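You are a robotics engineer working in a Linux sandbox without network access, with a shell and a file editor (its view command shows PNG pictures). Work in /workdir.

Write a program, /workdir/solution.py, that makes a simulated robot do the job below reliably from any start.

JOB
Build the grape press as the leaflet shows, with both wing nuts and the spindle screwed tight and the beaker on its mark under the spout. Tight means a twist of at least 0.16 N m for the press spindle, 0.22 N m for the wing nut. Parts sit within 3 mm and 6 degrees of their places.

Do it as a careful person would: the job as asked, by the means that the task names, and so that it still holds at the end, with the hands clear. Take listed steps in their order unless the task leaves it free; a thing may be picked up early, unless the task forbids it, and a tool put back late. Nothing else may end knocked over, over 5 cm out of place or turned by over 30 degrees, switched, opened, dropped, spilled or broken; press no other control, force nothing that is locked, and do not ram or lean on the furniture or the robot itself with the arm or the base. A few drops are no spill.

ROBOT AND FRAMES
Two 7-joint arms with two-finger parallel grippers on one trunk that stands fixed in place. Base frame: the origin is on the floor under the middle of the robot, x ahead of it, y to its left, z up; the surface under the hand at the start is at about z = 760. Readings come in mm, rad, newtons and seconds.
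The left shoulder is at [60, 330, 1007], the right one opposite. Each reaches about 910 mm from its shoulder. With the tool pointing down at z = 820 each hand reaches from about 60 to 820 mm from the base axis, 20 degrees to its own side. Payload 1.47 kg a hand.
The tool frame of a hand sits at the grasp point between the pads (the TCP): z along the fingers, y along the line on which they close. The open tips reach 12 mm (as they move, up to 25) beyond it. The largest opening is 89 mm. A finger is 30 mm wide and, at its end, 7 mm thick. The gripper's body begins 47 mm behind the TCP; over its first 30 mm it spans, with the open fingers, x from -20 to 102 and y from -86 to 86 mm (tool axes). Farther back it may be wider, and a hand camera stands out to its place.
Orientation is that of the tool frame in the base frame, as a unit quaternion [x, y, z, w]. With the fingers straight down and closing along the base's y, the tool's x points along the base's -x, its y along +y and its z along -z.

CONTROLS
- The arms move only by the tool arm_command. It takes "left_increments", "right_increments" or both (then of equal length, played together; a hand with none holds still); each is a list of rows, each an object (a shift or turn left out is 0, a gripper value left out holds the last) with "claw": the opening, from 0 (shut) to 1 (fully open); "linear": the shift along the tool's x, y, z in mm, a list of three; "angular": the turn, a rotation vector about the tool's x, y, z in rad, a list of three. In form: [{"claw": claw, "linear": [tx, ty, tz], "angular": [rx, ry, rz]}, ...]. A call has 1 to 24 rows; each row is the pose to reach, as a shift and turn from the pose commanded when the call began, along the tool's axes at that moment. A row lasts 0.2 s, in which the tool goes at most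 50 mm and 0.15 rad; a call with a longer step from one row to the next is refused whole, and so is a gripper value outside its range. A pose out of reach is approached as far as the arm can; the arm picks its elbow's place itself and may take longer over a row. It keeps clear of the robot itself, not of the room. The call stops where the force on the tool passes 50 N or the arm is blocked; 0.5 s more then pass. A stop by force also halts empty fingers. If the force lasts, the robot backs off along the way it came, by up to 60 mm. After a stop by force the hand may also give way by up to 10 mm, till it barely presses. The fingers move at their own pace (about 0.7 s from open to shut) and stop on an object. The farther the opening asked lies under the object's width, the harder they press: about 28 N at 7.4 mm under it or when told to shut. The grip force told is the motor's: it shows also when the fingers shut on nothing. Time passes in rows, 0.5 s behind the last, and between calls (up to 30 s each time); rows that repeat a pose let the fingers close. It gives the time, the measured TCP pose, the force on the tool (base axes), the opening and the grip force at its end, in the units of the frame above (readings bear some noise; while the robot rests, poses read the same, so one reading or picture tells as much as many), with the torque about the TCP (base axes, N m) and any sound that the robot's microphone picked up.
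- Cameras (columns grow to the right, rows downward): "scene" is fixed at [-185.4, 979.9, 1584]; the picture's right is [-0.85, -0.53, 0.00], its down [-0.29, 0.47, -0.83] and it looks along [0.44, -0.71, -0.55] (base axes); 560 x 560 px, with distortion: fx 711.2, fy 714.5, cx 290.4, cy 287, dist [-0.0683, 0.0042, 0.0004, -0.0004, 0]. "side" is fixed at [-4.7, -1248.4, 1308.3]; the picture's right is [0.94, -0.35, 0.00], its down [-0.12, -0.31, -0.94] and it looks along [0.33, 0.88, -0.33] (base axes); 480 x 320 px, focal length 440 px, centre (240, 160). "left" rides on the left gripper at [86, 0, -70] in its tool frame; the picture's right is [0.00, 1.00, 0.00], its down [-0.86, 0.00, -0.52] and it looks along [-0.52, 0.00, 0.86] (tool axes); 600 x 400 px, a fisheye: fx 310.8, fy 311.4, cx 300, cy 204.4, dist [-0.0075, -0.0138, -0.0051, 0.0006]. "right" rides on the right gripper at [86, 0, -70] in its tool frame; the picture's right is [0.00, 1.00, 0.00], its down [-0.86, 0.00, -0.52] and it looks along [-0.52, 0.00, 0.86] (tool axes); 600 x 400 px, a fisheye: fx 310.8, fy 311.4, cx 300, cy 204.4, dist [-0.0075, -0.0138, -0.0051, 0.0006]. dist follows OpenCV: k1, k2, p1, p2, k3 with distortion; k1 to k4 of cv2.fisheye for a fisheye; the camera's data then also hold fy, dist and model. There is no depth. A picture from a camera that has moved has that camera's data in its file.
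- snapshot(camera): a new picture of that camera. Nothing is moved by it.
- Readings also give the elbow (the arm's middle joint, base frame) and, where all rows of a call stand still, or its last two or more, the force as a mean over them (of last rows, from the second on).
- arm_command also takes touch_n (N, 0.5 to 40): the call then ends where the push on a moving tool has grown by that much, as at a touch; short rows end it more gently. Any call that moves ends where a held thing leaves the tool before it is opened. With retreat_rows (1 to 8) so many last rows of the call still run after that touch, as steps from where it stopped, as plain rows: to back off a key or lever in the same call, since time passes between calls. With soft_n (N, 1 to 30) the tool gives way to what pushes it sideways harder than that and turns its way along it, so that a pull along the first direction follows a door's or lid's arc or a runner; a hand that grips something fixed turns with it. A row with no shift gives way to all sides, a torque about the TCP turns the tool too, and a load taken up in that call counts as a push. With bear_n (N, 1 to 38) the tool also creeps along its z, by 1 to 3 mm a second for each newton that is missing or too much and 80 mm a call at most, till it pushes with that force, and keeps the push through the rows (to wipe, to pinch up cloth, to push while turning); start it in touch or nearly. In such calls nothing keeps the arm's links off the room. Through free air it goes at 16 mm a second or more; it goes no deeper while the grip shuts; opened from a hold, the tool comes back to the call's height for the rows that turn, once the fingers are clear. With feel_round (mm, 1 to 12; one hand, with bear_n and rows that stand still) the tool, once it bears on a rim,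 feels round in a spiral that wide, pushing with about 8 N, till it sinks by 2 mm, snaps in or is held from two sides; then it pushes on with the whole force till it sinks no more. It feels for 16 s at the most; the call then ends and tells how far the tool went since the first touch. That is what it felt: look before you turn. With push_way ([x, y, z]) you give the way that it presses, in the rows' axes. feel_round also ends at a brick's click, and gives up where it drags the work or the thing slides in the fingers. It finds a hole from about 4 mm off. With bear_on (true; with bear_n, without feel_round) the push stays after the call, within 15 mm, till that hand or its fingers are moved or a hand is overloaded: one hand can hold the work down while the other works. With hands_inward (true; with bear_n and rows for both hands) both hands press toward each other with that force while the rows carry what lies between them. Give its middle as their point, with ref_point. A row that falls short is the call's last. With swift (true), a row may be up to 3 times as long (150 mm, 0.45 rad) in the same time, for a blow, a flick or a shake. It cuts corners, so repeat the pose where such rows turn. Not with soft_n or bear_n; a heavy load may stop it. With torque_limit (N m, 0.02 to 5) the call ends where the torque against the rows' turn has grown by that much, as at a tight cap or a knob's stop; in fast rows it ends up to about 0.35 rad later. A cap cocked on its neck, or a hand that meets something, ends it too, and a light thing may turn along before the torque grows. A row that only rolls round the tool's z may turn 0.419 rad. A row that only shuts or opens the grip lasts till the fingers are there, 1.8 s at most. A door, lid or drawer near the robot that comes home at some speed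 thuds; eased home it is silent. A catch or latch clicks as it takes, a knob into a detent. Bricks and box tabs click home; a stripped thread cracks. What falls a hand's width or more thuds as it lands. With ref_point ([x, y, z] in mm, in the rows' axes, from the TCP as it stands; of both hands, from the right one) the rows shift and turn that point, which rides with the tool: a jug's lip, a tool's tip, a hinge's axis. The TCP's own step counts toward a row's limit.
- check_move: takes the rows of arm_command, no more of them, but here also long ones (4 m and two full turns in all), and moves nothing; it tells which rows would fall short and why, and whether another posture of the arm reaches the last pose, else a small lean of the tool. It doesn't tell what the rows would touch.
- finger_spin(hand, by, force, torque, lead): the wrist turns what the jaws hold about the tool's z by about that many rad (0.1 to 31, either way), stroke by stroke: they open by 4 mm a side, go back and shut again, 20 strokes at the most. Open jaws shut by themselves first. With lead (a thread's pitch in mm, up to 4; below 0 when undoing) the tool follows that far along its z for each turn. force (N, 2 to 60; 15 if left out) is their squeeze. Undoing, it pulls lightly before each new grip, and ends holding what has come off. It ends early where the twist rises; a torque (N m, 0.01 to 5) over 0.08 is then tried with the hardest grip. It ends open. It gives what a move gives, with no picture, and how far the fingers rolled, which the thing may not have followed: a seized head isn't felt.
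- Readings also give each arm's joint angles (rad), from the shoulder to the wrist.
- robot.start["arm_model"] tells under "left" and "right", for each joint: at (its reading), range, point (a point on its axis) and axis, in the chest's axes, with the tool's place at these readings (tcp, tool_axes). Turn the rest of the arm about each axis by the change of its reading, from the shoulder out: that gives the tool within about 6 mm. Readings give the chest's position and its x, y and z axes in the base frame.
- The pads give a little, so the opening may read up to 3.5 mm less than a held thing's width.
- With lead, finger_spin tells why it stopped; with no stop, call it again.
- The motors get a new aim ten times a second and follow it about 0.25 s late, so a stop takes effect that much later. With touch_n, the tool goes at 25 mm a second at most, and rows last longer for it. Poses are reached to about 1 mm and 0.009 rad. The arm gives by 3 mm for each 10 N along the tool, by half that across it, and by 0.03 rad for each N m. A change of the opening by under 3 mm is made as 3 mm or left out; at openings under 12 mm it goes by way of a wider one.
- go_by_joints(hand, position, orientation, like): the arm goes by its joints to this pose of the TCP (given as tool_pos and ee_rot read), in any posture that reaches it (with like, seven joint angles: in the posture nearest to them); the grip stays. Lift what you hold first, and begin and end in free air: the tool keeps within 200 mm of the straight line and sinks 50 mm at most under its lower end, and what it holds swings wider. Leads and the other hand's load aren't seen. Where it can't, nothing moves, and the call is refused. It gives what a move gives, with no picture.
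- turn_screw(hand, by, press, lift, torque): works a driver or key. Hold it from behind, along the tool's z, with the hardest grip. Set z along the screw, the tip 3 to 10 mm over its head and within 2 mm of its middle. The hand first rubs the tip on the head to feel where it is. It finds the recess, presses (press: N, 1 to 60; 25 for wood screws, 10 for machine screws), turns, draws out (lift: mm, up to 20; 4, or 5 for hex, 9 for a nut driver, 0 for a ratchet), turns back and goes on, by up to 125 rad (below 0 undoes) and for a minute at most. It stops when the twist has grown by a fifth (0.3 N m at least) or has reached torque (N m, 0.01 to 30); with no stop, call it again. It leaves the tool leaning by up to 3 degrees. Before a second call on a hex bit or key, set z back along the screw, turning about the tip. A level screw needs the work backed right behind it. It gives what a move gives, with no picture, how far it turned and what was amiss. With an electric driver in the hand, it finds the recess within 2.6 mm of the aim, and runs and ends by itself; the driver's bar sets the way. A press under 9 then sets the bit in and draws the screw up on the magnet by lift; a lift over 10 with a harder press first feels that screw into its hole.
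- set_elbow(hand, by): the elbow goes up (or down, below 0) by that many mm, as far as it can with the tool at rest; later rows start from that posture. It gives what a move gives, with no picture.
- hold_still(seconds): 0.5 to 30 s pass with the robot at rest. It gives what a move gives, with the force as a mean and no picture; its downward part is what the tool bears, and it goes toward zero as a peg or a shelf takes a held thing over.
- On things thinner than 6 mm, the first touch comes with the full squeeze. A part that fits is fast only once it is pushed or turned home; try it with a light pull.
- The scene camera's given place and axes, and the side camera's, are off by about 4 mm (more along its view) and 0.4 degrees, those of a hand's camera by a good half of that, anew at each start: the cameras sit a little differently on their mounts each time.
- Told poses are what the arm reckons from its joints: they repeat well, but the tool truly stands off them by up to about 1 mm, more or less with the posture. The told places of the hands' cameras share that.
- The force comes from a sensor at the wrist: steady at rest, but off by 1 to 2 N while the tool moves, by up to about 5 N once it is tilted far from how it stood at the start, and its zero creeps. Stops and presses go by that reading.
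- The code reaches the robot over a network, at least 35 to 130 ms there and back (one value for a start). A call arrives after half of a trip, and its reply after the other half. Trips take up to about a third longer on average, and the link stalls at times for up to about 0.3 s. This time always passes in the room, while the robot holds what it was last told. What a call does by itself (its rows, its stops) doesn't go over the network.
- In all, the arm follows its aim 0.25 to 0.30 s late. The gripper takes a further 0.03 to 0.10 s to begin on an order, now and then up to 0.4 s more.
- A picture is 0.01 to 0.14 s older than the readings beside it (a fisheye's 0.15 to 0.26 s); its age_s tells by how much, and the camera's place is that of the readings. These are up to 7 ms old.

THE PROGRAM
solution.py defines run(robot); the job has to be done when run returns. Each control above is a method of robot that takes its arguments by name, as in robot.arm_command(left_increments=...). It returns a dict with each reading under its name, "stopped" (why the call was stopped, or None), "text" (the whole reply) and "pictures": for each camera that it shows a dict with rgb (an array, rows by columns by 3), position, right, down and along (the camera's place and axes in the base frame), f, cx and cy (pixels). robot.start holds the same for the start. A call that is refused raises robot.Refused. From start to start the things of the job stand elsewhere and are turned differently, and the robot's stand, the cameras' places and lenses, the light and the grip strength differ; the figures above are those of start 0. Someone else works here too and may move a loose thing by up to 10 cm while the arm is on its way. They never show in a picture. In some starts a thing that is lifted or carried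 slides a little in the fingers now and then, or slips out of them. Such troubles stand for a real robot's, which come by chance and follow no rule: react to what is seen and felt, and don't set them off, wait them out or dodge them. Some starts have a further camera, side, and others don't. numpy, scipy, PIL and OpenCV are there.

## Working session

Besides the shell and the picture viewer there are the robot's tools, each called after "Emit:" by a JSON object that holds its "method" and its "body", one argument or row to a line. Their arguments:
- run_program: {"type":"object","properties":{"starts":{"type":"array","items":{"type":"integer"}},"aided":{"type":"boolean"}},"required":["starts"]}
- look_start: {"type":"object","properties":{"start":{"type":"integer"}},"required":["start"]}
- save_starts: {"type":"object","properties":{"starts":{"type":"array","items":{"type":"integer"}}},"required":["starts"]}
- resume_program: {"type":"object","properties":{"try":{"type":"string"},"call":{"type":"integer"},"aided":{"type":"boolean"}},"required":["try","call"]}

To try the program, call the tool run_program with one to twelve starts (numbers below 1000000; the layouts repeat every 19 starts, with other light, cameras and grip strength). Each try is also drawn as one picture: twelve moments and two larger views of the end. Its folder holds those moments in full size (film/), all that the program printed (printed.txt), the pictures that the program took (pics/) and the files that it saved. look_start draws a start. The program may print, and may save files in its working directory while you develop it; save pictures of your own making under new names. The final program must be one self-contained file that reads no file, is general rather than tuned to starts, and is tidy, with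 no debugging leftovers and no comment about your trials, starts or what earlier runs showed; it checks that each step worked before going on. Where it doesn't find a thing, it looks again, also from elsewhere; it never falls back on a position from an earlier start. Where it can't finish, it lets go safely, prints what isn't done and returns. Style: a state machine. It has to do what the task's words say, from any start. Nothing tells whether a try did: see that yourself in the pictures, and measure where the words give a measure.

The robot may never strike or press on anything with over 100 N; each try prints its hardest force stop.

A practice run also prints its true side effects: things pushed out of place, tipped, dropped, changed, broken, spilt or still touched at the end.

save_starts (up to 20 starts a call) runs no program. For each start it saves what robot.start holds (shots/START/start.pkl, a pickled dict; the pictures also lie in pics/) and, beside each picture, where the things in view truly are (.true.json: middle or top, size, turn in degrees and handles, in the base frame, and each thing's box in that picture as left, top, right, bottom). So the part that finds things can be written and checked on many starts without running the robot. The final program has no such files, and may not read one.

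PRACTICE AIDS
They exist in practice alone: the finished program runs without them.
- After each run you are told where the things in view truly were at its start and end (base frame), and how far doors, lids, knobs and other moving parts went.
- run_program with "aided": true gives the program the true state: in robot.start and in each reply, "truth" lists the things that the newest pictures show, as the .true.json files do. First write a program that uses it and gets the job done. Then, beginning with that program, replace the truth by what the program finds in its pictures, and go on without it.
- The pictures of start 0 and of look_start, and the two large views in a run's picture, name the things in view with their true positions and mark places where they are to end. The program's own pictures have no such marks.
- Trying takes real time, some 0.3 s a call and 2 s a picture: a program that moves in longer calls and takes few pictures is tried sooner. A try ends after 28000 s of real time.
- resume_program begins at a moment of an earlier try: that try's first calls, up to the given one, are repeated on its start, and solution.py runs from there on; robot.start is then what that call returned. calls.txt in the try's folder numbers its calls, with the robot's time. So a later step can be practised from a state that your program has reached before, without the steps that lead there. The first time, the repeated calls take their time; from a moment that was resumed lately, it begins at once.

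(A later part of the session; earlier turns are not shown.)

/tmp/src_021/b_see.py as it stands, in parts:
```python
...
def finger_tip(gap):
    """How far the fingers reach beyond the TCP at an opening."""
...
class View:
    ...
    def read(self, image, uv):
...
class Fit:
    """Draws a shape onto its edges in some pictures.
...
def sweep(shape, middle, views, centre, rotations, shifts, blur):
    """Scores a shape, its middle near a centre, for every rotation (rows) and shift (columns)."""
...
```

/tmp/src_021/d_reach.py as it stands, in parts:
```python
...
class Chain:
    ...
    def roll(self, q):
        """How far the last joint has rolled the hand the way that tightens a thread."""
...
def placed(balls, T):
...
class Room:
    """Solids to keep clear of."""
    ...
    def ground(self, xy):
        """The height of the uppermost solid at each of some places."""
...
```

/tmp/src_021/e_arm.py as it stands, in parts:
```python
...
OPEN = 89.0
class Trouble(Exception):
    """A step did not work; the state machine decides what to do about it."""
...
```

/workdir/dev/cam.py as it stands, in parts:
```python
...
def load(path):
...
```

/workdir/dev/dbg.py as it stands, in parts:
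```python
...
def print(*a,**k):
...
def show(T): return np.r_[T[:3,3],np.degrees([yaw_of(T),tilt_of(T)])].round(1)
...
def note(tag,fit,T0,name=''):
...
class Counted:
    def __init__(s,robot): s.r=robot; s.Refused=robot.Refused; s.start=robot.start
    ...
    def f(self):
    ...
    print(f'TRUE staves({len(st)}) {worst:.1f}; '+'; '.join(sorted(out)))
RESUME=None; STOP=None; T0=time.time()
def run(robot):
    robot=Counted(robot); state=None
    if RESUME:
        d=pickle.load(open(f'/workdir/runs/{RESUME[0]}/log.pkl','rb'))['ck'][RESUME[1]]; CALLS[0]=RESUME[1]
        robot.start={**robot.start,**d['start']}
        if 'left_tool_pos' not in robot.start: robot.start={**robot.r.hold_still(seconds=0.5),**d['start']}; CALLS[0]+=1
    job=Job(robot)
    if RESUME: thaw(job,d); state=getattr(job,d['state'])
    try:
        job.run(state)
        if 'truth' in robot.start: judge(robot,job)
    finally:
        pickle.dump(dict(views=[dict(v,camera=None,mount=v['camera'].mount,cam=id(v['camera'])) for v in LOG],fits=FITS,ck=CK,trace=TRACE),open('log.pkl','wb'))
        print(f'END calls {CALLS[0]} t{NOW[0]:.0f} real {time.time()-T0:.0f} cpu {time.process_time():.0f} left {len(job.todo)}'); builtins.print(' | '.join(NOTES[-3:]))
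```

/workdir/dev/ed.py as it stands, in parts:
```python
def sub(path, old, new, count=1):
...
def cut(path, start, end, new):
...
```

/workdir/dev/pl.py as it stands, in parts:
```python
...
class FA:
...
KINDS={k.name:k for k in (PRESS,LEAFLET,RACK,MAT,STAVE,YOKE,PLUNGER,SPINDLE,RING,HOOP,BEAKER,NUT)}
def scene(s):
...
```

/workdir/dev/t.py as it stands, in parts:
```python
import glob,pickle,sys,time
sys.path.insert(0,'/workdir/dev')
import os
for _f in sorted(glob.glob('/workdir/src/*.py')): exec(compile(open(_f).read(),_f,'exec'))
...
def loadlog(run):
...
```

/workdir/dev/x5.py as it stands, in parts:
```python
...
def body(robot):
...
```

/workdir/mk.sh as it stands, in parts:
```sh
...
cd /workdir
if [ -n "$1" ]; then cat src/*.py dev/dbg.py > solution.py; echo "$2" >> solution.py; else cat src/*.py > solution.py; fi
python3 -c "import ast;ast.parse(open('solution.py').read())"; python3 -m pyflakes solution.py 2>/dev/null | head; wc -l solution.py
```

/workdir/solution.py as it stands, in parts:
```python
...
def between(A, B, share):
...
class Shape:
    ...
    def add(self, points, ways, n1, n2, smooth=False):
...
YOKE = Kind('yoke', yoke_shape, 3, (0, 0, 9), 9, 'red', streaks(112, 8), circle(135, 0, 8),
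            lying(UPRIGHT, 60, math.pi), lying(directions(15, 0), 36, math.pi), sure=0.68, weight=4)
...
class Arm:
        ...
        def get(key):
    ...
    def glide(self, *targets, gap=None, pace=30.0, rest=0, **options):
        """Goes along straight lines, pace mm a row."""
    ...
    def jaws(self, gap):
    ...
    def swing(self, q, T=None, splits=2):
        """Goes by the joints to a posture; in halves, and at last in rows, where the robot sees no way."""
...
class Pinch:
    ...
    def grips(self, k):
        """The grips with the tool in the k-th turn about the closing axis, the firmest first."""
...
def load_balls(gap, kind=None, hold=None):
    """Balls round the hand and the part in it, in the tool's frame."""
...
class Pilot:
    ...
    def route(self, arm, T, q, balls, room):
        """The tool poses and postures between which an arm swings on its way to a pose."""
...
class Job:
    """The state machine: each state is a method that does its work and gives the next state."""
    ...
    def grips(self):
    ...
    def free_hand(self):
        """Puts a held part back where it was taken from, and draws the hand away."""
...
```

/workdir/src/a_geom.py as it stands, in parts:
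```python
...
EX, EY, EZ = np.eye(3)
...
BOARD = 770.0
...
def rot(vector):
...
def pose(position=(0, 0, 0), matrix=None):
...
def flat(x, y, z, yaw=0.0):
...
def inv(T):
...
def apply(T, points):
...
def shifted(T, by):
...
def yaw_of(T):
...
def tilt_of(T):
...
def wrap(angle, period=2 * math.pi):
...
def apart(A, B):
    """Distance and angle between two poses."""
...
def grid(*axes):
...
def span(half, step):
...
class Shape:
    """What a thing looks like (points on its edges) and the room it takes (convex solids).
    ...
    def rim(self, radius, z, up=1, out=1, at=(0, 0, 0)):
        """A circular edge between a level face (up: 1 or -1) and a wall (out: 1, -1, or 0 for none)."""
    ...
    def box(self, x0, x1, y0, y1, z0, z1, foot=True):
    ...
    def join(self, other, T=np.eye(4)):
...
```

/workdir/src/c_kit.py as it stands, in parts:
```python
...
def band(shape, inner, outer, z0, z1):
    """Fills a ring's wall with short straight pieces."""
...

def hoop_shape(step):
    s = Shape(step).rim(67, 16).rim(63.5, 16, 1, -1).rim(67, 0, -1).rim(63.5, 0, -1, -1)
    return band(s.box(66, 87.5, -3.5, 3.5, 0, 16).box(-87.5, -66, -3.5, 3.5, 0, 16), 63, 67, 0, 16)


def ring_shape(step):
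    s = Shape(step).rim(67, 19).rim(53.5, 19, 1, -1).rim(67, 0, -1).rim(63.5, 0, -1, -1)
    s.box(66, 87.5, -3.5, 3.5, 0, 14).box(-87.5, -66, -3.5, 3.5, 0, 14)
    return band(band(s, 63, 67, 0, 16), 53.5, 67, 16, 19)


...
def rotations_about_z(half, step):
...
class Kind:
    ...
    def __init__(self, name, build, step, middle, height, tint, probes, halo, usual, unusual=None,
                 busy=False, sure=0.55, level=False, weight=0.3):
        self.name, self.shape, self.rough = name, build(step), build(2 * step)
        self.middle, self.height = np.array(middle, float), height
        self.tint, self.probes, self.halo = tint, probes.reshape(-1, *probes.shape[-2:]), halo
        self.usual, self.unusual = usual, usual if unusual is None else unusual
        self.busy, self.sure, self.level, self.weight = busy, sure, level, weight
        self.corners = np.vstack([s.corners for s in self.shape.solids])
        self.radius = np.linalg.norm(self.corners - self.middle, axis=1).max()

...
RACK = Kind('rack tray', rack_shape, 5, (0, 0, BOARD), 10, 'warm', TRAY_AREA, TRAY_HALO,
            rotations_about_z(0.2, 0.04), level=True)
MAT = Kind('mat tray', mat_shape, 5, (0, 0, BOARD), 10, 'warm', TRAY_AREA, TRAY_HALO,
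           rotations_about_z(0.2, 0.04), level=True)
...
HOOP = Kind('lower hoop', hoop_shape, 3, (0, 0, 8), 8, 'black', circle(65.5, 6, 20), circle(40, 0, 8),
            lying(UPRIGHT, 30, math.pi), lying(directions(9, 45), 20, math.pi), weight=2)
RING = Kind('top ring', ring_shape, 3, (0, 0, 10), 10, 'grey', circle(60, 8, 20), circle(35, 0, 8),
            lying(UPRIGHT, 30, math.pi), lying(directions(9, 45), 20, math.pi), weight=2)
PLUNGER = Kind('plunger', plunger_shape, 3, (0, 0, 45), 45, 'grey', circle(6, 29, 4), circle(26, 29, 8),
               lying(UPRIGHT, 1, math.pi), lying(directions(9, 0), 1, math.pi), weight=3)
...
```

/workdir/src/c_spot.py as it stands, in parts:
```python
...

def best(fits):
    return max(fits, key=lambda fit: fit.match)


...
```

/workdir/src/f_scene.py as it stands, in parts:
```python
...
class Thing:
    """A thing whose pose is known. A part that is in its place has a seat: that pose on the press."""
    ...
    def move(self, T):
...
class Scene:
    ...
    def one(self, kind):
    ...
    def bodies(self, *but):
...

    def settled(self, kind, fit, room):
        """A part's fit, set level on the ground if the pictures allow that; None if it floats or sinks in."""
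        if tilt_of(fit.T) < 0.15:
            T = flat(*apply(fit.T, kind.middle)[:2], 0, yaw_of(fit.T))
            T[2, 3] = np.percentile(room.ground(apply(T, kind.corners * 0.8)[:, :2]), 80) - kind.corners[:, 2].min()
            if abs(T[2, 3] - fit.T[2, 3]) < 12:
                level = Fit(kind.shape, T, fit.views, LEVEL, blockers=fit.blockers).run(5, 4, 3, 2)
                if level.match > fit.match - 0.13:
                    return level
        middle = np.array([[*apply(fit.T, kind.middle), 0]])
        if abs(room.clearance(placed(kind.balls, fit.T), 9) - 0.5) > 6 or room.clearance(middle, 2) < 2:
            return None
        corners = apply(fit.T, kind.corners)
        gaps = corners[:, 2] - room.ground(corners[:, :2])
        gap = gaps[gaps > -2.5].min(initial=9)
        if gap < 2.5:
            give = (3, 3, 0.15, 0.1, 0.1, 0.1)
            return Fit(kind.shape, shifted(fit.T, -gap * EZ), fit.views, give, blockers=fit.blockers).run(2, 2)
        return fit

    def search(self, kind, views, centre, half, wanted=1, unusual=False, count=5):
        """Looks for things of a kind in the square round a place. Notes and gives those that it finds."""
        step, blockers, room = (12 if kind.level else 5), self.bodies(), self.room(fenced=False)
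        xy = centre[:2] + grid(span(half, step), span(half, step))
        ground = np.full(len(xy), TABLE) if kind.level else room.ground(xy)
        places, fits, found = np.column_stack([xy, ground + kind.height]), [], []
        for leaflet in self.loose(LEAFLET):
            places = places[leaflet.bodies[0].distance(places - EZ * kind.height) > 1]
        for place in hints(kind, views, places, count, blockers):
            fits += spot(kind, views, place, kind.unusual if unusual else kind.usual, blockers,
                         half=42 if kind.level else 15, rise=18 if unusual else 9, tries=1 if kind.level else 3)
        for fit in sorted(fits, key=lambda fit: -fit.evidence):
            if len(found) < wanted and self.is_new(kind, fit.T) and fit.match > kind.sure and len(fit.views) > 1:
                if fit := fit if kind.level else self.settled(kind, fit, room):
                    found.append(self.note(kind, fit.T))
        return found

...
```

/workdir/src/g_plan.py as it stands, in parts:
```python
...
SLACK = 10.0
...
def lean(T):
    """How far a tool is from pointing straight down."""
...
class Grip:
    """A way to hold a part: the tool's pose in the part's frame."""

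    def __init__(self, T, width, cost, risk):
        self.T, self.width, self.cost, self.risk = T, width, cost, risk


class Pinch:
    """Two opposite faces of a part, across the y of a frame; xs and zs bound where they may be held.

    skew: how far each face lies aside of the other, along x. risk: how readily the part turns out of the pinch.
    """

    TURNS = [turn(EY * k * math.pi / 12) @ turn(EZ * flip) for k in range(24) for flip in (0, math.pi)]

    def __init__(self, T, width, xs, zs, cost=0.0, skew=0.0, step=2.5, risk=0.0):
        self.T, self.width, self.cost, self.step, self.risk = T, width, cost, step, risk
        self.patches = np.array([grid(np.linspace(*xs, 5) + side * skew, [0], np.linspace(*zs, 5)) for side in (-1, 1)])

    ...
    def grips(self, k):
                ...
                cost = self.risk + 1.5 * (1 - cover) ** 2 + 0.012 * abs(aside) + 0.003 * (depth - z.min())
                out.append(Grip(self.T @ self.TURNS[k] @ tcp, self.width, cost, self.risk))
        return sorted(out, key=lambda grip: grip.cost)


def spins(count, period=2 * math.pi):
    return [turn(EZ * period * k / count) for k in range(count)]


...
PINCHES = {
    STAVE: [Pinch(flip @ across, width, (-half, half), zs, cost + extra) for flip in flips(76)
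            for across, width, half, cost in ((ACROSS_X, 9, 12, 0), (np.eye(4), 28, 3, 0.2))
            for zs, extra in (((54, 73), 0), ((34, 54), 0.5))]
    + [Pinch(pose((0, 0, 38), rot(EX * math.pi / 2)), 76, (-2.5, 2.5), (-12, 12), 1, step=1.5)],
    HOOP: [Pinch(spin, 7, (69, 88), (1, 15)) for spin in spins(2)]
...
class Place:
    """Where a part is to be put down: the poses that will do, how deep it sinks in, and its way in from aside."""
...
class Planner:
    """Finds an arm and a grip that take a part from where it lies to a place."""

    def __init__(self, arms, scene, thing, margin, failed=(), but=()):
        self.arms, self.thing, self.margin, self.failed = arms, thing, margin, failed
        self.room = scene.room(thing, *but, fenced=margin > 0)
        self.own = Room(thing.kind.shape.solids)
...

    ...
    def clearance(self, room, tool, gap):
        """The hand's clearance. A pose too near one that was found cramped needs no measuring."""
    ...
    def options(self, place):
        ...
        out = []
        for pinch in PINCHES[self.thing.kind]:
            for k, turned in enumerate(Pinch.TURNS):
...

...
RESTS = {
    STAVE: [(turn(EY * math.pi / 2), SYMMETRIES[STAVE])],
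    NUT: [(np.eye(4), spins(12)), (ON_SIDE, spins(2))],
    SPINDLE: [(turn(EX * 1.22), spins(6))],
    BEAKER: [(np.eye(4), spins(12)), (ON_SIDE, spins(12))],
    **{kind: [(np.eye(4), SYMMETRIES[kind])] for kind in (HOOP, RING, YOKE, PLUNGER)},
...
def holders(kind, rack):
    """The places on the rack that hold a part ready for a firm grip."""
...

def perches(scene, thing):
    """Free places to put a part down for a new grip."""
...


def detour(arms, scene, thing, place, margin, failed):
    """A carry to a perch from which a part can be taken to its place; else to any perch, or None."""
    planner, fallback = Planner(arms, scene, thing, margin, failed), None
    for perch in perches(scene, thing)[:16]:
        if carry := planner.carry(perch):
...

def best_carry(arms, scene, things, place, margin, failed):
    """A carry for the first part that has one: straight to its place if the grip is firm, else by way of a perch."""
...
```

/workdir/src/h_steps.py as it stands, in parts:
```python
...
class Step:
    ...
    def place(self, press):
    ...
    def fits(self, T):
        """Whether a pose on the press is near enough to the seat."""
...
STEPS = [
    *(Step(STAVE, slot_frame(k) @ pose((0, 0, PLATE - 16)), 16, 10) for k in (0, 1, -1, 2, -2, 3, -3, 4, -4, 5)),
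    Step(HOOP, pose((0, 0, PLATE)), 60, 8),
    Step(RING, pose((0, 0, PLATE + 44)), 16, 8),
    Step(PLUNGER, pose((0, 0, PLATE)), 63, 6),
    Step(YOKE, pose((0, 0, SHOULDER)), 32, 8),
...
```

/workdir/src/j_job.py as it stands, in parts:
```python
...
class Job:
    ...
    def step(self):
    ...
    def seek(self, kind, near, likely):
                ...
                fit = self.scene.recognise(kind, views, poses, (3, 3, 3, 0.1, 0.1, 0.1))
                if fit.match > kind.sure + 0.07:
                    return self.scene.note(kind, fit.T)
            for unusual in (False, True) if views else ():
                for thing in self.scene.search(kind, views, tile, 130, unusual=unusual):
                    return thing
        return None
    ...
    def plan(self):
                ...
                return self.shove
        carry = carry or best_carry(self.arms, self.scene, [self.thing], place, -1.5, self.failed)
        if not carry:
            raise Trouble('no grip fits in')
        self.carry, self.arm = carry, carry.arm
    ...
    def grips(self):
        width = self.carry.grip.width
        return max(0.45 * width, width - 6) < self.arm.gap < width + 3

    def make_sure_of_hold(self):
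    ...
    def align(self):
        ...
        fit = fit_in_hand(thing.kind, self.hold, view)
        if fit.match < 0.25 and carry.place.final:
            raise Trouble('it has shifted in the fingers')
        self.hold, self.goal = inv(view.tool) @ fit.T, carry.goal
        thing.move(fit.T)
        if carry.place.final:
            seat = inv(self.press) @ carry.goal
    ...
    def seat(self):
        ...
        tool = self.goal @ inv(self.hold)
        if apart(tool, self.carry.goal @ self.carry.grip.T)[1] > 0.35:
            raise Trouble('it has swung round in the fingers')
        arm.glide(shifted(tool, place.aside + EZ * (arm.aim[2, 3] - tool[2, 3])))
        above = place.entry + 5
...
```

```bash
cd /workdir; grep -n -E "hoop" runs/023_start36/log.txt | cut -c1-200 | head -14; cat > /tmp/l1.py <<'E'
exec(open('/workdir/dev/t.py').read())
import json
def lugs(step,top): return Shape(step).box(66, 87.5, -3.5, 3.5, 0, top).box(-87.5, -66, -3.5, 3.5, 0, top)
for run in sorted(glob.glob('/workdir/runs/02[13]_*')):
    V,D=loadlog(os.path.basename(run))
    for tag,name,vs,T0,T in D['fits']:
        if name in('lower hoop','top ring') and tag=='search':
            kind=HOOP if name[0]=='l' else RING; L=lugs(2,16 if kind is HOOP else 14)
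            views=[V[i] for i in vs]
            R=np.array([T[:3,:3]@rot(EZ*a) for a in np.radians(np.arange(-90,90,2))])
            sc=sweep(L,np.zeros(3),views,T[:3,3],R,np.zeros((1,3)),2)[:,0]
            k=sc.argmax(); far=np.abs(wrap(np.arange(90)-k,90))>5
            L.solids=kind.shape.solids
            f0=Fit(L,T,views,(.3,.3,.3,1e-3,1e-3,.03),pivot=np.zeros(3)).run(3,2)
            f1=Fit(L,pose(T[:3,3],R[k]),views,(.3,.3,.3,1e-3,1e-3,.03),pivot=np.zeros(3)).run(3,2)
            print(run[-11:],name[:3],vs,'best %d %.0f 2nd %.0f at0 %.0f'%(2*k-90,sc[k],sc[far].max(),sc[45]),'m %.2f %.2f'%(f0.match,f1.match))
E
OPENBLAS_NUM_THREADS=1 timeout -s INT 550 python3 /tmp/l1.py
```

```text
11:    search lower hoop v[10, 11] {} 0.6s [(array([ 459.5, -351.9,  777.8]), array([-0.,  0.,  1.]), 39)]
232:[306 t485 r435] next_step === 10 lower hoop
236:    rec lower hoop v[50] m0.68 e160 d[-0.5  0.6 -0.4  0.  -0.   0. ]
240:lower hoop, grasp: the fingers did not take it
243:    rec lower hoop v[51, 52, 53] m0.75 e1019 d[ 0.2 -0.8 -1.  -0.3 -0.2  3. ]
247:    rec lower hoop v[54] m0.66 e164 d[-0.1 -0.5  0.6 -0.   0.  -0. ]
251:lower hoop, grasp: the fingers did not take it
254:    rec lower hoop v[55, 56, 57] m0.67 e814 d[ 0.2  0.4 -0.5  0.4  0.2 -1.8]
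258:    rec lower hoop v[58] m0.60 e90 d[ 0.4  0.8  0.1 -0.   0.  -0. ]
263:lower hoop, grasp: the fingers did not take it
268:    rec lower hoop v[62, 63, 64] m0.70 e875 d[-0.5 -0.8 -0.2 -0.3 -0.2 -0.7]
272:    rec lower hoop v[65] m0.69 e182 d[-0.  -0.3  0.6 -0.   0.  -0. ]
277:lower hoop, grasp: the fingers did not take it
280:    rec lower hoop v[66, 67, 68] m0.69 e846 d[ 1.3  1.4 -0.6  0.2  0.4  0.2]
021_start19 top [6, 7] best 0 26 2nd -35 at0 26 m 0.76 0.76
021_start19 low [6, 7] best 0 33 2nd -30 at0 33 m 0.69 0.69
021_start20 top [6, 7] best 0 23 2nd -32 at0 23 m 0.79 0.79
021_start20 low [6, 7] best 0 31 2nd -32 at0 31 m 0.69 0.69
021_start21 top [6, 7] best 0 25 2nd -36 at0 25 m 0.80 0.80
021_start21 low [6, 7] best 0 11 2nd -17 at0 11 m 0.63 0.63
021_start21 low [54, 55, 56] best 0 37 2nd -40 at0 37 m 0.68 0.68
021_start22 top [6, 7] best 0 29 2nd -32 at0 29 m 0.77 0.77
021_start22 low [6, 7] best 0 16 2nd -18 at0 16 m 0.59 0.59
021_start23 top [6, 7] best 0 19 2nd -38 at0 19 m 0.76 0.76
021_start23 low [6, 7] best 0 37 2nd -9 at0 37 m 0.73 0.73
021_start24 top [6, 7] best 0 30 2nd -34 at0 30 m 0.73 0.73
021_start24 low [6, 7] best 0 30 2nd -26 at0 30 m 0.68 0.68
021_start25 top [6, 7] best 2 23 2nd -20 at0 7 m 0.41 0.66
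021_start25 low [6, 7] best 0 23 2nd -20 at0 23 m 0.62 0.62
021_start25 low [62, 63, 64] best 0 -7 2nd -52 at0 -7 m 0.41 0.41
021_start26 top [6, 7] best 0 26 2nd -29 at0 26 m 0.75 0.75
021_start26 low [6, 7] best 0 32 2nd -30 at0 32 m 0.65 0.65
021_start26 top [54, 55, 56] best 0 43 2nd -48 at0 43 m 0.73 0.73
021_start27 top [6, 7] best 0 27 2nd -37 at0 27 m 0.76 0.76
021_start27 low [6, 7] best 0 31 2nd -31 at0 31 m 0.71 0.71
021_start28 top [6, 7] best 0 28 2nd -23 at0 28 m 0.85 0.85
021_start28 low [6, 7] best 0 35 2nd -15 at0 35 m 0.63 0.63
021_start29 top [6, 7] best 0 30 2nd -30 at0 30 m 0.77 0.77
021_start29 low [6, 7] best 0 38 2nd -25 at0 38 m 0.67 0.67
021_start30 top [6, 7] best 0 33 2nd -19 at0 33 m 0.77 0.77
021_start30 low [6, 7] best 0 10 2nd -13 at0 10 m 0.62 0.62
023_start31 top [12, 13] best 0 31 2nd -36 at0 31 m 0.77 0.77
023_start31 low [12, 13] best 0 42 2nd -21 at0 42 m 0.69 0.69
023_start32 top [10, 11] best 0 34 2nd -25 at0 34 m 0.78 0.78
023_start32 low [10, 11] best 0 38 2nd -21 at0 38 m 0.64 0.64
023_start33 top [10, 11] best 0 29 2nd -29 at0 29 m 0.77 0.77
023_start33 low [10, 11] best 0 43 2nd -25 at0 43 m 0.66 0.66
023_start34 top [10, 11] best 0 30 2nd -24 at0 30 m 0.79 0.79
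023_start34 low [10, 11] best 0 44 2nd -24 at0 44 m 0.65 0.65
023_start35 top [10, 11] best 0 26 2nd -24 at0 26 m 0.72 0.72
023_start35 low [10, 11] best 0 44 2nd -28 at0 44 m 0.61 0.61
023_start36 top [10, 11] best 0 22 2nd -31 at0 22 m 0.75 0.75
023_start36 low [10, 11] best 36 36 2nd -29 at0 -37 m 0.07 0.63
023_start37 top [9, 10] best 0 26 2nd -33 at0 26 m 0.81 0.81
023_start37 low [9, 10] best 0 36 2nd -20 at0 36 m 0.72 0.72
023_start43 top [10, 11] best 0 29 2nd -35 at0 29 m 0.76 0.76
023_start43 low [10, 11] best 0 28 2nd -23 at0 28 m 0.54 0.54
023_start45 top [10, 11] best 0 24 2nd -32 at0 24 m 0.77 0.77
023_start45 low [10, 11] best 0 36 2nd -26 at0 36 m 0.63 0.63
023_start46 top [10, 11] best 0 25 2nd -35 at0 25 m 0.82 0.82
023_start46 low [10, 11] best 0 40 2nd -24 at0 40 m 0.69 0.69
023_start48 top [10, 11] best 0 33 2nd -35 at0 33 m 0.81 0.81
023_start48 low [10, 11] best 0 41 2nd -28 at0 41 m 0.64 0.64
023_start58 top [10, 11] best 0 28 2nd -28 at0 28 m 0.85 0.85
023_start58 low [10, 11] best 0 41 2nd -25 at0 41 m 0.71 0.71
```

```bash
cd /workdir; cp -r src /tmp/src_023; cat > /tmp/e1.py <<'E'
exec(open('/workdir/dev/ed.py').read())
sub('c_kit','''def hoop_shape(step):
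    s = Shape(step).rim(67, 16).rim(63.5, 16, 1, -1).rim(67, 0, -1).rim(63.5, 0, -1, -1)
    return band(s.box(66, 87.5, -3.5, 3.5, 0, 16).box(-87.5, -66, -3.5, 3.5, 0, 16), 63, 67, 0, 16)
''','''def lugs_shape(step, height):
    return Shape(step).box(66, 87.5, -3.5, 3.5, 0, height).box(-87.5, -66, -3.5, 3.5, 0, height)


def hoop_shape(step):
    s = lugs_shape(step, 16).rim(67, 16).rim(63.5, 16, 1, -1).rim(67, 0, -1).rim(63.5, 0, -1, -1)
    return band(s, 63, 67, 0, 16)
''')
sub('c_kit','''    s = Shape(step).rim(67, 19).rim(53.5, 19, 1, -1).rim(67, 0, -1).rim(63.5, 0, -1, -1)
    s.box(66, 87.5, -3.5, 3.5, 0, 14).box(-87.5, -66, -3.5, 3.5, 0, 14)
''','''    s = lugs_shape(step, 14).rim(67, 19).rim(53.5, 19, 1, -1).rim(67, 0, -1).rim(63.5, 0, -1, -1)
''')
sub('c_kit','busy=False, sure=0.55, level=False, weight=0.3):','busy=False, sure=0.55, level=False, weight=0.3, lugs=None):')
sub('c_kit','self.busy, self.sure, self.level, self.weight = busy, sure, level, weight','self.busy, self.sure, self.level, self.weight, self.lugs = busy, sure, level, weight, lugs')
sub('c_kit','''20, math.pi), weight=2)
RING''','''20, math.pi), weight=2, lugs=lugs_shape(2, 16))
RING''')
sub('c_kit','''20, math.pi), weight=2)
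PLUNGER''','''20, math.pi), weight=2, lugs=lugs_shape(2, 14))
PLUNGER''')
sub('c_spot','''def best(fits):''','''def by_lugs(kind, fit):
    """A round part's fit, turned about its axis to where its lugs show best."""
    turns, origin = fit.T[:3, :3] @ rotations_about_z(math.pi / 2, 0.03), fit.T[:3, 3]
    scores = sweep(kind.lugs, np.zeros(3), fit.views, origin, turns, np.zeros((1, 3)), 2)
    return Fit(kind.shape, pose(origin, turns[scores.argmax()]), fit.views, blockers=fit.blockers).run(3, 2)


def best(fits):''')
sub('f_','''    def settled(self, kind, fit, room):
        """A part's fit, set level on the ground if the pictures allow that; None if it floats or sinks in."""
''','''    def settled(self, kind, fit):
        """A part's fit, set level on the ground if the pictures allow that; None if it floats or sinks in."""
        room, fit = self.room(fenced=False), by_lugs(kind, fit) if kind.lugs else fit
''')
sub('f_','self.settled(kind, fit, room)','self.settled(kind, fit)')
sub('f_','''        step, blockers, room = (12 if kind.level else 5), self.bodies(), self.room(fenced=False)
''','''        step, blockers = 12 if kind.level else 5, self.bodies()
''')
sub('f_','else room.ground(xy)','else self.room(fenced=False).ground(xy)')
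sub('j_','''                if fit.match > kind.sure + 0.07:
                    return self.scene.note(kind, fit.T)
''','''                if fit.match > kind.sure + 0.07:
                    if kind.lugs or not self.step.fits(inv(self.press) @ fit.T):
                        fit = self.scene.settled(kind, fit) or fit
                    return self.scene.note(kind, fit.T)
''')
# rough grips
sub('g_','''    def __init__(self, T, width, cost, risk):
        self.T, self.width, self.cost, self.risk = T, width, cost, risk
''','''    def __init__(self, pinch, T, cost):
        self.T, self.cost = T, cost
        self.width, self.least, self.risk = pinch.width, pinch.least, pinch.risk
''')
sub('g_','''    skew: how far each face lies aside of the other, along x. risk: how readily the part turns out of the pinch.
''','''    skew: how far each face lies aside of the other, along x. risk: how readily the part turns out of the pinch.
    least: the smallest opening at which the shut fingers still hold the part.
''')
sub('g_','''step=2.5, risk=0.0):
        self.T, self.width, self.cost, self.step, self.risk = T, width, cost, step, risk
''','''step=2.5, risk=0.0, least=None):
        self.T, self.width, self.cost, self.step, self.risk = T, width, cost, step, risk
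        self.least = least or max(0.45 * width, width - 6)
''')
sub('g_','Grip(self.T @ self.TURNS[k] @ tcp, self.width, cost, self.risk)','Grip(self, self.T @ self.TURNS[k] @ tcp, cost)')
sub('g_','''def spins(count, period''','''def rough_pinches(thing, heading):
    """Level pinches across a part as it lies, from all round, whatever faces they meet."""
    for spin in spins(18, math.pi):
        T = inv(thing.T) @ flat(*thing.centre, heading) @ spin
        corners = apply(inv(T), thing.kind.corners)
        ends = corners[[corners[:, 1].argmin(), corners[:, 1].argmax()]]
        width, askew = ends[1, 1] - ends[0, 1], np.linalg.norm((ends[1] - ends[0])[::2])
        if width < OPEN - SLACK:
            yield Pinch(T @ pose(ends.mean(0)), width, (-3, 3), (-3, 3), askew / width, step=1.5, least=2.5)


def spins(count, period''')
sub('g_','''    def __init__(self, arms, scene, thing, margin, failed=(), but=()):
        self.arms, self.thing, self.margin, self.failed = arms, thing, margin, failed
''','''    def __init__(self, arms, scene, thing, margin, failed=(), but=(), pinches=()):
        self.arms, self.thing, self.margin, self.failed = arms, thing, margin, failed
        self.pinches = list(pinches) or PINCHES[thing.kind]
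''')
sub('g_','for pinch in PINCHES[self.thing.kind]:','for pinch in self.pinches:')
cut('g_','def perches(','def detour(','''def perches(scene, thing, rests, places=()):
    """Free places to put a part down for a new grip: of those given, and on the trays in each way of resting."""
    kind, places, spots = thing.kind, list(places), []
    standing = Room([body for body in scene.bodies(thing) if body.corners[:, 2].max() > BOARD + 1])
    for tray in (MAT, RACK):
        points = apply(scene.one(tray).T, grid(span(100, 20), span(80, 20), [BOARD]))
        spots.append(max(points, key=lambda point: standing.clearance(np.array([[*point, 0]]), 120)))
    for (rest, symmetries), point in itertools.product(rests, spots):
        on_ground = shifted(rest, -np.array([*apply(rest, kind.middle)[:2], apply(rest, kind.corners)[:, 2].min()]))
        for spin in spins(6) if tilt_of(rest) > 0.1 or len(symmetries) < 4 else spins(1):
            places.append(Place([pose(point) @ spin @ on_ground @ same for same in symmetries]))
    others = scene.room(thing, scene.one(RACK), scene.one(MAT), fenced=False)
    return [place for place in places if others.clearance(placed(kind.balls, place.poses[0]), 6) >= 6
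            and min(far + 50 * angle for far, angle in (apart(T, thing.T) for T in place.poses)) > 20]


''')
sub('g_','for perch in perches(scene, thing)[:16]:','for perch in perches(scene, thing, RESTS[thing.kind], holders(thing.kind, scene.one(RACK).T))[:16]:')
open(glob.glob('/workdir/src/g_*')[0],'a').write('''

def rough_carry(arms, scene, thing, margin, failed):
    """A carry of a part that lies too cramped for its proper grips, just as it lies, out into the open."""
    planner = Planner(arms, scene, thing, margin, failed, pinches=rough_pinches(thing, yaw_of(scene.one(RACK).T)))
    carries = (planner.carry(perch) for perch in perches(scene, thing, [(pose(matrix=thing.T[:3, :3]), spins(1))]))
    return next(filter(None, carries), None)
''')
sub('j_','''        carry = carry or best_carry(self.arms, self.scene, [self.thing], place, -1.5, self.failed)
        if not carry:
''','''        makeshifts = [lambda: rough_carry(self.arms, self.scene, self.thing, 0.3, self.failed),
                      lambda: best_carry(self.arms, self.scene, [self.thing], place, -1.5, self.failed),
                      lambda: rough_carry(self.arms, self.scene, self.thing, -1.5, self.failed)]
        for makeshift in np.roll(makeshifts, -(len(self.failed) // 2)):
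            carry = carry or makeshift()
        if not carry:
''')
sub('j_','''        width = self.carry.grip.width
        return max(0.45 * width, width - 6) < self.arm.gap < width + 3
''','''        return self.carry.grip.least < self.arm.gap < self.carry.grip.width + 3
''')
sub('j_','''        if fit.match < 0.25 and carry.place.final:
            raise Trouble('it has shifted in the fingers')
        self.hold, self.goal = inv(view.tool) @ fit.T, carry.goal
        thing.move(fit.T)
''','''        if fit.match > 0.25 and apart(inv(view.tool) @ fit.T, inv(carry.grip.T))[1] < 0.35:
            self.hold = inv(view.tool) @ fit.T
        elif carry.place.final:
            raise Trouble('it has shifted in the fingers')
        self.goal = carry.goal
        thing.move(view.tool @ self.hold)
''')
sub('j_','''        if apart(tool, self.carry.goal @ self.carry.grip.T)[1] > 0.35:
            raise Trouble('it has swung round in the fingers')
''','')
E
cat dev/ed.py; python3 /tmp/e1.py; cat /tmp/p8.py
```

```text
def sub(path, old, new, count=1):
    path=path if '/' in path else next(__import__('pathlib').Path('/workdir/src').glob(path+'*.py'))
    s=open(path).read()
    assert old in s, (path, old[:70])
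    open(path,'w').write(s.replace(old,new,count))
def cut(path, start, end, new):
    path=next(__import__('pathlib').Path('/workdir/src').glob(path+'*.py'))
    s=open(path).read(); i=s.index(start); j=s.index(end,i) if end else len(s)
    open(path,'w').write(s[:i]+new+s[j:])
exec(open('/workdir/dev/pl.py').read())
for s in map(int,sys.argv[2:]):
    for kind in [KINDS[k] for k in sys.argv[1].split(',')]:
        arms,sc,P=scene(s); step=upto(sc,P,kind); place=step.place(P)
        for th in sc.loose(kind):
            t=time.time(); r=Planner(arms,sc,th,0.3).shove(sc.table_edge()); res=None
            if r:
                d=(r[2][3]-r[2][1])[:3,3]; res=f'{r[0].name} way {(d/36).round(2)} tip z {r[2][1][2,3]-finger_tip(0):.1f} top {apply(th.T,kind.corners)[:,2].max():.1f}'
            print(s,th.centre.round(0),th.T[:3,2].round(2),res,'%.0fs'%(time.time()-t),flush=True)Traceback (most recent call last):
  File "/tmp/e1.py", line 106, in <module>
    open(glob.glob('/workdir/src/g_*')[0],'a').write('''
         ^^^^
NameError: name 'glob' is not defined. Did you forget to import 'glob'?
```

```bash
cd /workdir; python3 - <<'E'
s=open('/tmp/e1.py').read(); i=s.index("open(glob.glob")
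exec("import glob\nexec(open('/workdir/dev/ed.py').read())\n"+s[i:])
E
cat >> dev/pl.py <<'E'
def checkpoint(run,call):
    D=pickle.load(open(f'/workdir/runs/{run}/log.pkl','rb')); d=D['ck'][call]; st=d['start']; arms=[FA(st,'right'),FA(st,'left')]
    sc=Scene([a.chain.shoulder for a in arms]); sc.things=[Thing(KINDS[n],T) for n,T,_ in d['things']]
    for t,(_,_,seat) in zip(sc.things,d['things']): t.seat=seat
    return arms,sc,(None if d['thing'] is None else sc.things[d['thing']]),STEPS[len(STEPS)-d['todo']]
def tell(c): return c and '%s w%.0f c%.2f/%.2f %.0f>%.0f %s tip z %.1f'%(c.arm.name,c.grip.width,c.cost,c.grip.cost,np.degrees(lean(c.thing.T@c.grip.T)),np.degrees(lean(c.goal@c.grip.T)),'final' if c.place.final else 'PERCH',apply(c.thing.T@c.grip.T,EZ*finger_tip(c.grip.width))[2])
E
cat > /tmp/p9.py <<'E'
exec(open('/workdir/dev/pl.py').read())
for call in (709,728,746):
    arms,sc,th,step=checkpoint('023_start45',call)
    print(show(inv(sc.one(RACK).T)@th.T))
    for m in (0.3,-1.5):
        t=time.time(); print(call,m,tell(rough_carry(arms,sc,th,m,[])),'%.0fs'%(time.time()-t),flush=True)
E
OPENBLAS_NUM_THREADS=1 timeout -s INT 550 python3 /tmp/p9.py
```

```text
[ -86.49  -83.1   778.6  -103.4    91.59]
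709 0.3 right w39 c0.63/0.07 0>0 PERCH tip z 772.8 1s
709 -1.5 right w39 c0.63/0.07 0>0 PERCH tip z 772.8 1s
[ -86.59  -83.27  778.77 -103.53   92.07]
728 0.3 right w40 c0.63/0.07 0>0 PERCH tip z 772.9 1s
728 -1.5 right w40 c0.63/0.07 0>0 PERCH tip z 772.9 1s
[ -86.49  -83.46  779.27 -103.89   92.71]
746 0.3 right w40 c0.62/0.07 0>0 PERCH tip z 773.3 1s
746 -1.5 right w40 c0.62/0.07 0>0 PERCH tip z 773.3 1s
```

```bash
cd /workdir; cat > /tmp/q4.py <<'E'
exec(open('/workdir/dev/t.py').read())
import re
for run in sorted(glob.glob(f'/workdir/runs/{sys.argv[1]}_*')):
    L=open(run+'/log.txt').read().split('\n'); D=None
    for i,l in enumerate(L):
        if 'left the tool' in l or 'has left the fingers' in l or 'thud' in l:
            D=D or pickle.load(open(run+'/log.pkl','rb'))
            st=[x for x in L[:i] if x.startswith('[')][-1]; kind=[x for x in L[:i] if '===' in x][-1].split('===')[1]
            m=re.match(r'    ! (\d+)',l); call=int(m.group(1)) if m else int(st[1:].split()[0])
            arm=[x for x in L[:i] if re.match('    (left|right) w',x)][-1].split(); tr=[t for t in D['trace'] if t[0]==call][0]
            nxt=[x for x in L[i:] if re.match(r'    (left|right) w',x)][:1]
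            P=[T for n,T,_ in list(D['ck'].values())[-1]['things'] if n=='press base'][0]
            print(run[-11:],kind,call,st.split()[-1],tr[1],apply(inv(P),tr[3][arm[0]+'_tool_pos']).round(0),'from',apply(inv(P),[float(x) for x in ' '.join(arm).split('[')[1].strip('] ').split()]).round(0),
                 'to',nxt and apply(inv(P),[float(x) for x in nxt[0].split('[')[1].strip('] ').split()]).round(0),arm[1])
E
python3 /tmp/q4.py '0[12]?'
```

```text
Traceback (most recent call last):
  File "/tmp/q4.py", line 4, in <module>
    L=open(run+'/log.txt').read().split('\n'); D=None
      ~~~~^^^^^^^^^^^^^^^^
FileNotFoundError: [Errno 2] No such file or directory: '/workdir/runs/010_start0/log.txt'
```

```bash
cd /workdir; python3 /tmp/q4.py '02?'; python3 /tmp/q4.py '01[6-9]' 2>&1 | tail -20
```

```text
Traceback (most recent call last):
  File "/tmp/q4.py", line 4, in <module>
    L=open(run+'/log.txt').read().split('\n'); D=None
      ~~~~^^^^^^^^^^^^^^^^
FileNotFoundError: [Errno 2] No such file or directory: '/workdir/runs/016_start0/log.txt'Traceback (most recent call last):
  File "/tmp/q4.py", line 4, in <module>
    L=open(run+'/log.txt').read().split('\n'); D=None
      ~~~~^^^^^^^^^^^^^^^^
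FileNotFoundError: [Errno 2] No such file or directory: '/workdir/runs/020_start15/log.txt'
```

```bash
cd /workdir; python3 /tmp/q4.py '02[1-3]'
```

```text
Traceback (most recent call last):
  File "/tmp/q4.py", line 13, in <module>
    print(run[-11:],kind,call,st.split()[-1],tr[1],apply(inv(P),tr[3][arm[0]+'_tool_pos']).round(0),'from',apply(inv(P),[float(x) for x in ' '.join(arm).split('[')[1].strip('] ').split()]).round(0),
                                                                ~~~~~^^^^^^^^^^^^^^^^^^^^
KeyError: 'right_tool_pos'
```

```bash
cd /workdir; sed -i "s/tr=\[t for t in D\['trace'\] if t\[0\]==call\]\[0\]/tr=[t for t in D['trace'] if t[0]<=call and t[3] and 'right_tool_pos' in t[3]][-1]/" /tmp/q4.py; python3 /tmp/q4.py '02[1-3]'
```

```text
021_start19  14 wing nut 428 grasp hold_still [  84. -443.  835.] from [  72. -428.  769.] to [  80. -440.  769.] w22
021_start21  10 lower hoop 322 transport arm_command [-220. -220.  823.] from [-142. -242.  777.] to [-142. -240.  777.] w7
021_start21  14 wing nut 496 transport go_by_joints [-87. 105. 961.] from [-127.  200.  793.] to [-160.  130.  769.] w40
021_start21  15 wing nut 652 align arm_command [-126.  206.  845.] from [-140. -443.  768.] to [-126.  206.  792.] w22
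021_start24  12 plunger 350 transport arm_command [ 59. 393. 979.] from [ 60. 392. 814.] to [ 59. 391. 814.] w24
021_start29  15 wing nut 520 seat hold_still [-88. 204. 883.] from [  43. -450.  769.] to [-94. 207. 796.] w40
023_start33  15 wing nut 509 align arm_command [-100.  223.  846.] from [-206. -432.  770.] to [-99. 221. 793.] w22
023_start45  4 stave 173 transport arm_command [-82. 303. 941.] from [-82. 303. 808.] to [-82. 298. 809.] w9
023_start45  15 wing nut 696 transport arm_command [ -82.  211. 1047.] from [-86. 222. 792.] to [] w40
```

```bash
cd /workdir; python3 - <<'E'
s=open('dev/dbg.py').read()
s=s.replace("RESUME=None; STOP=None;","""DROP=None; DROPPED=set(); RNG=[None]
def _tr(old,self):
    n=len(STEPS)-len(self.todo); rng=RNG[0]
    if DROP and n not in DROPPED:
        DROPPED.add(n)
        if rng.random()<DROP.get(self.step.kind.name,0):
            arm,c=self.arm,self.carry; u=rng.random()
            (first,start),*stops=self.pilot.route(arm,c.lower[-1],c.q_place,load_balls(arm.gap,self.thing.kind,self.hold),self.scene.room(self.thing))
            if u<0.35: arm.glide(between(arm.aim,first,0.3+0.7*rng.random()))
            elif u<0.85 and np.abs(stops[0][1]-start)[:6].max()<1.5: arm.glide(first); arm.swing(start+(stops[0][1]-start)*rng.random())
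            else: old(self)
            print('DROP',self.step.kind.name,'u%.2f'%u,apply(inv(self.press),arm.T[:3,3]).round(0)); arm.jaws(arm.gap+6); arm.jaws(0)
            if not self.grips(): raise Trouble('injected')
    return old(self)
def _gu(old,self):
    if not DROP or len(self.todo)<2 or self.step.kind is YOKE: return old(self)
    print('SKIPPED',self.step.kind.name); self.surveys=0
    with contextlib.suppress(Trouble): self.free_hand()
    if self.thing in self.scene.things: self.thing.seat=inv(self.press)@self.thing.T
    return self.step_done
def named(name,f):
    old=getattr(Job,name)
    def g(self): return f(old,self)
    g.__name__=name; setattr(Job,name,g)
named('transport',_tr); named('give_up',_gu)
RESUME=None; STOP=None;""")
s=s.replace("    job=Job(robot)\n","    job=Job(robot); RNG[0]=np.random.default_rng(int(np.asarray(robot.r.start['pictures']['scene']['rgb']).sum()) if 'scene' in robot.r.start.get('pictures',{}) else 1)\n")
s=s.replace("builtins.print(' | '.join(NOTES[-3:]))","builtins.print(' | '.join([n[:40] for n in NOTES[:-3] if 'SKIP' in n]+NOTES[-3:]))")
open('dev/dbg.py','w').write(s)
E
cat mk.sh; ./mk.sh d "DROP={'stave':0.35,'lower hoop':0.6,'top ring':0.6,'plunger':0.6,'yoke':0.5,'wing nut':0.8,'spindle':0.8,'beaker':0.8}"; python3 -c "
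import ast;ast.parse(open('/workdir/solution.py').read())"; tail -5 solution.py; python3 -m pyflakes solution.py 2>&1 | head
```

```text
#!/bin/bash
# ./mk.sh            -> final program;  ./mk.sh d ["extra python"] -> with debug layer
cd /workdir
if [ -n "$1" ]; then cat src/*.py dev/dbg.py > solution.py; echo "$2" >> solution.py; else cat src/*.py > solution.py; fi
python3 -c "import ast;ast.parse(open('solution.py').read())"; python3 -m pyflakes solution.py 2>/dev/null | head; wc -l solution.py
2338 solution.py
        if 'truth' in robot.start: judge(robot,job)
    finally:
        pickle.dump(dict(views=[dict(v,camera=None,mount=v['camera'].mount,cam=id(v['camera'])) for v in LOG],fits=FITS,ck=CK,trace=TRACE),open('log.pkl','wb'))
        print(f'END calls {CALLS[0]} t{NOW[0]:.0f} real {time.time()-T0:.0f} cpu {time.process_time():.0f} left {len(job.todo)}'); builtins.print(' | '.join([n[:40] for n in NOTES[:-3] if 'SKIP' in n]+NOTES[-3:]))
DROP={'stave':0.35,'lower hoop':0.6,'top ring':0.6,'plunger':0.6,'yoke':0.5,'wing nut':0.8,'spindle':0.8,'beaker':0.8}
python3.13: No module named pyflakes
```

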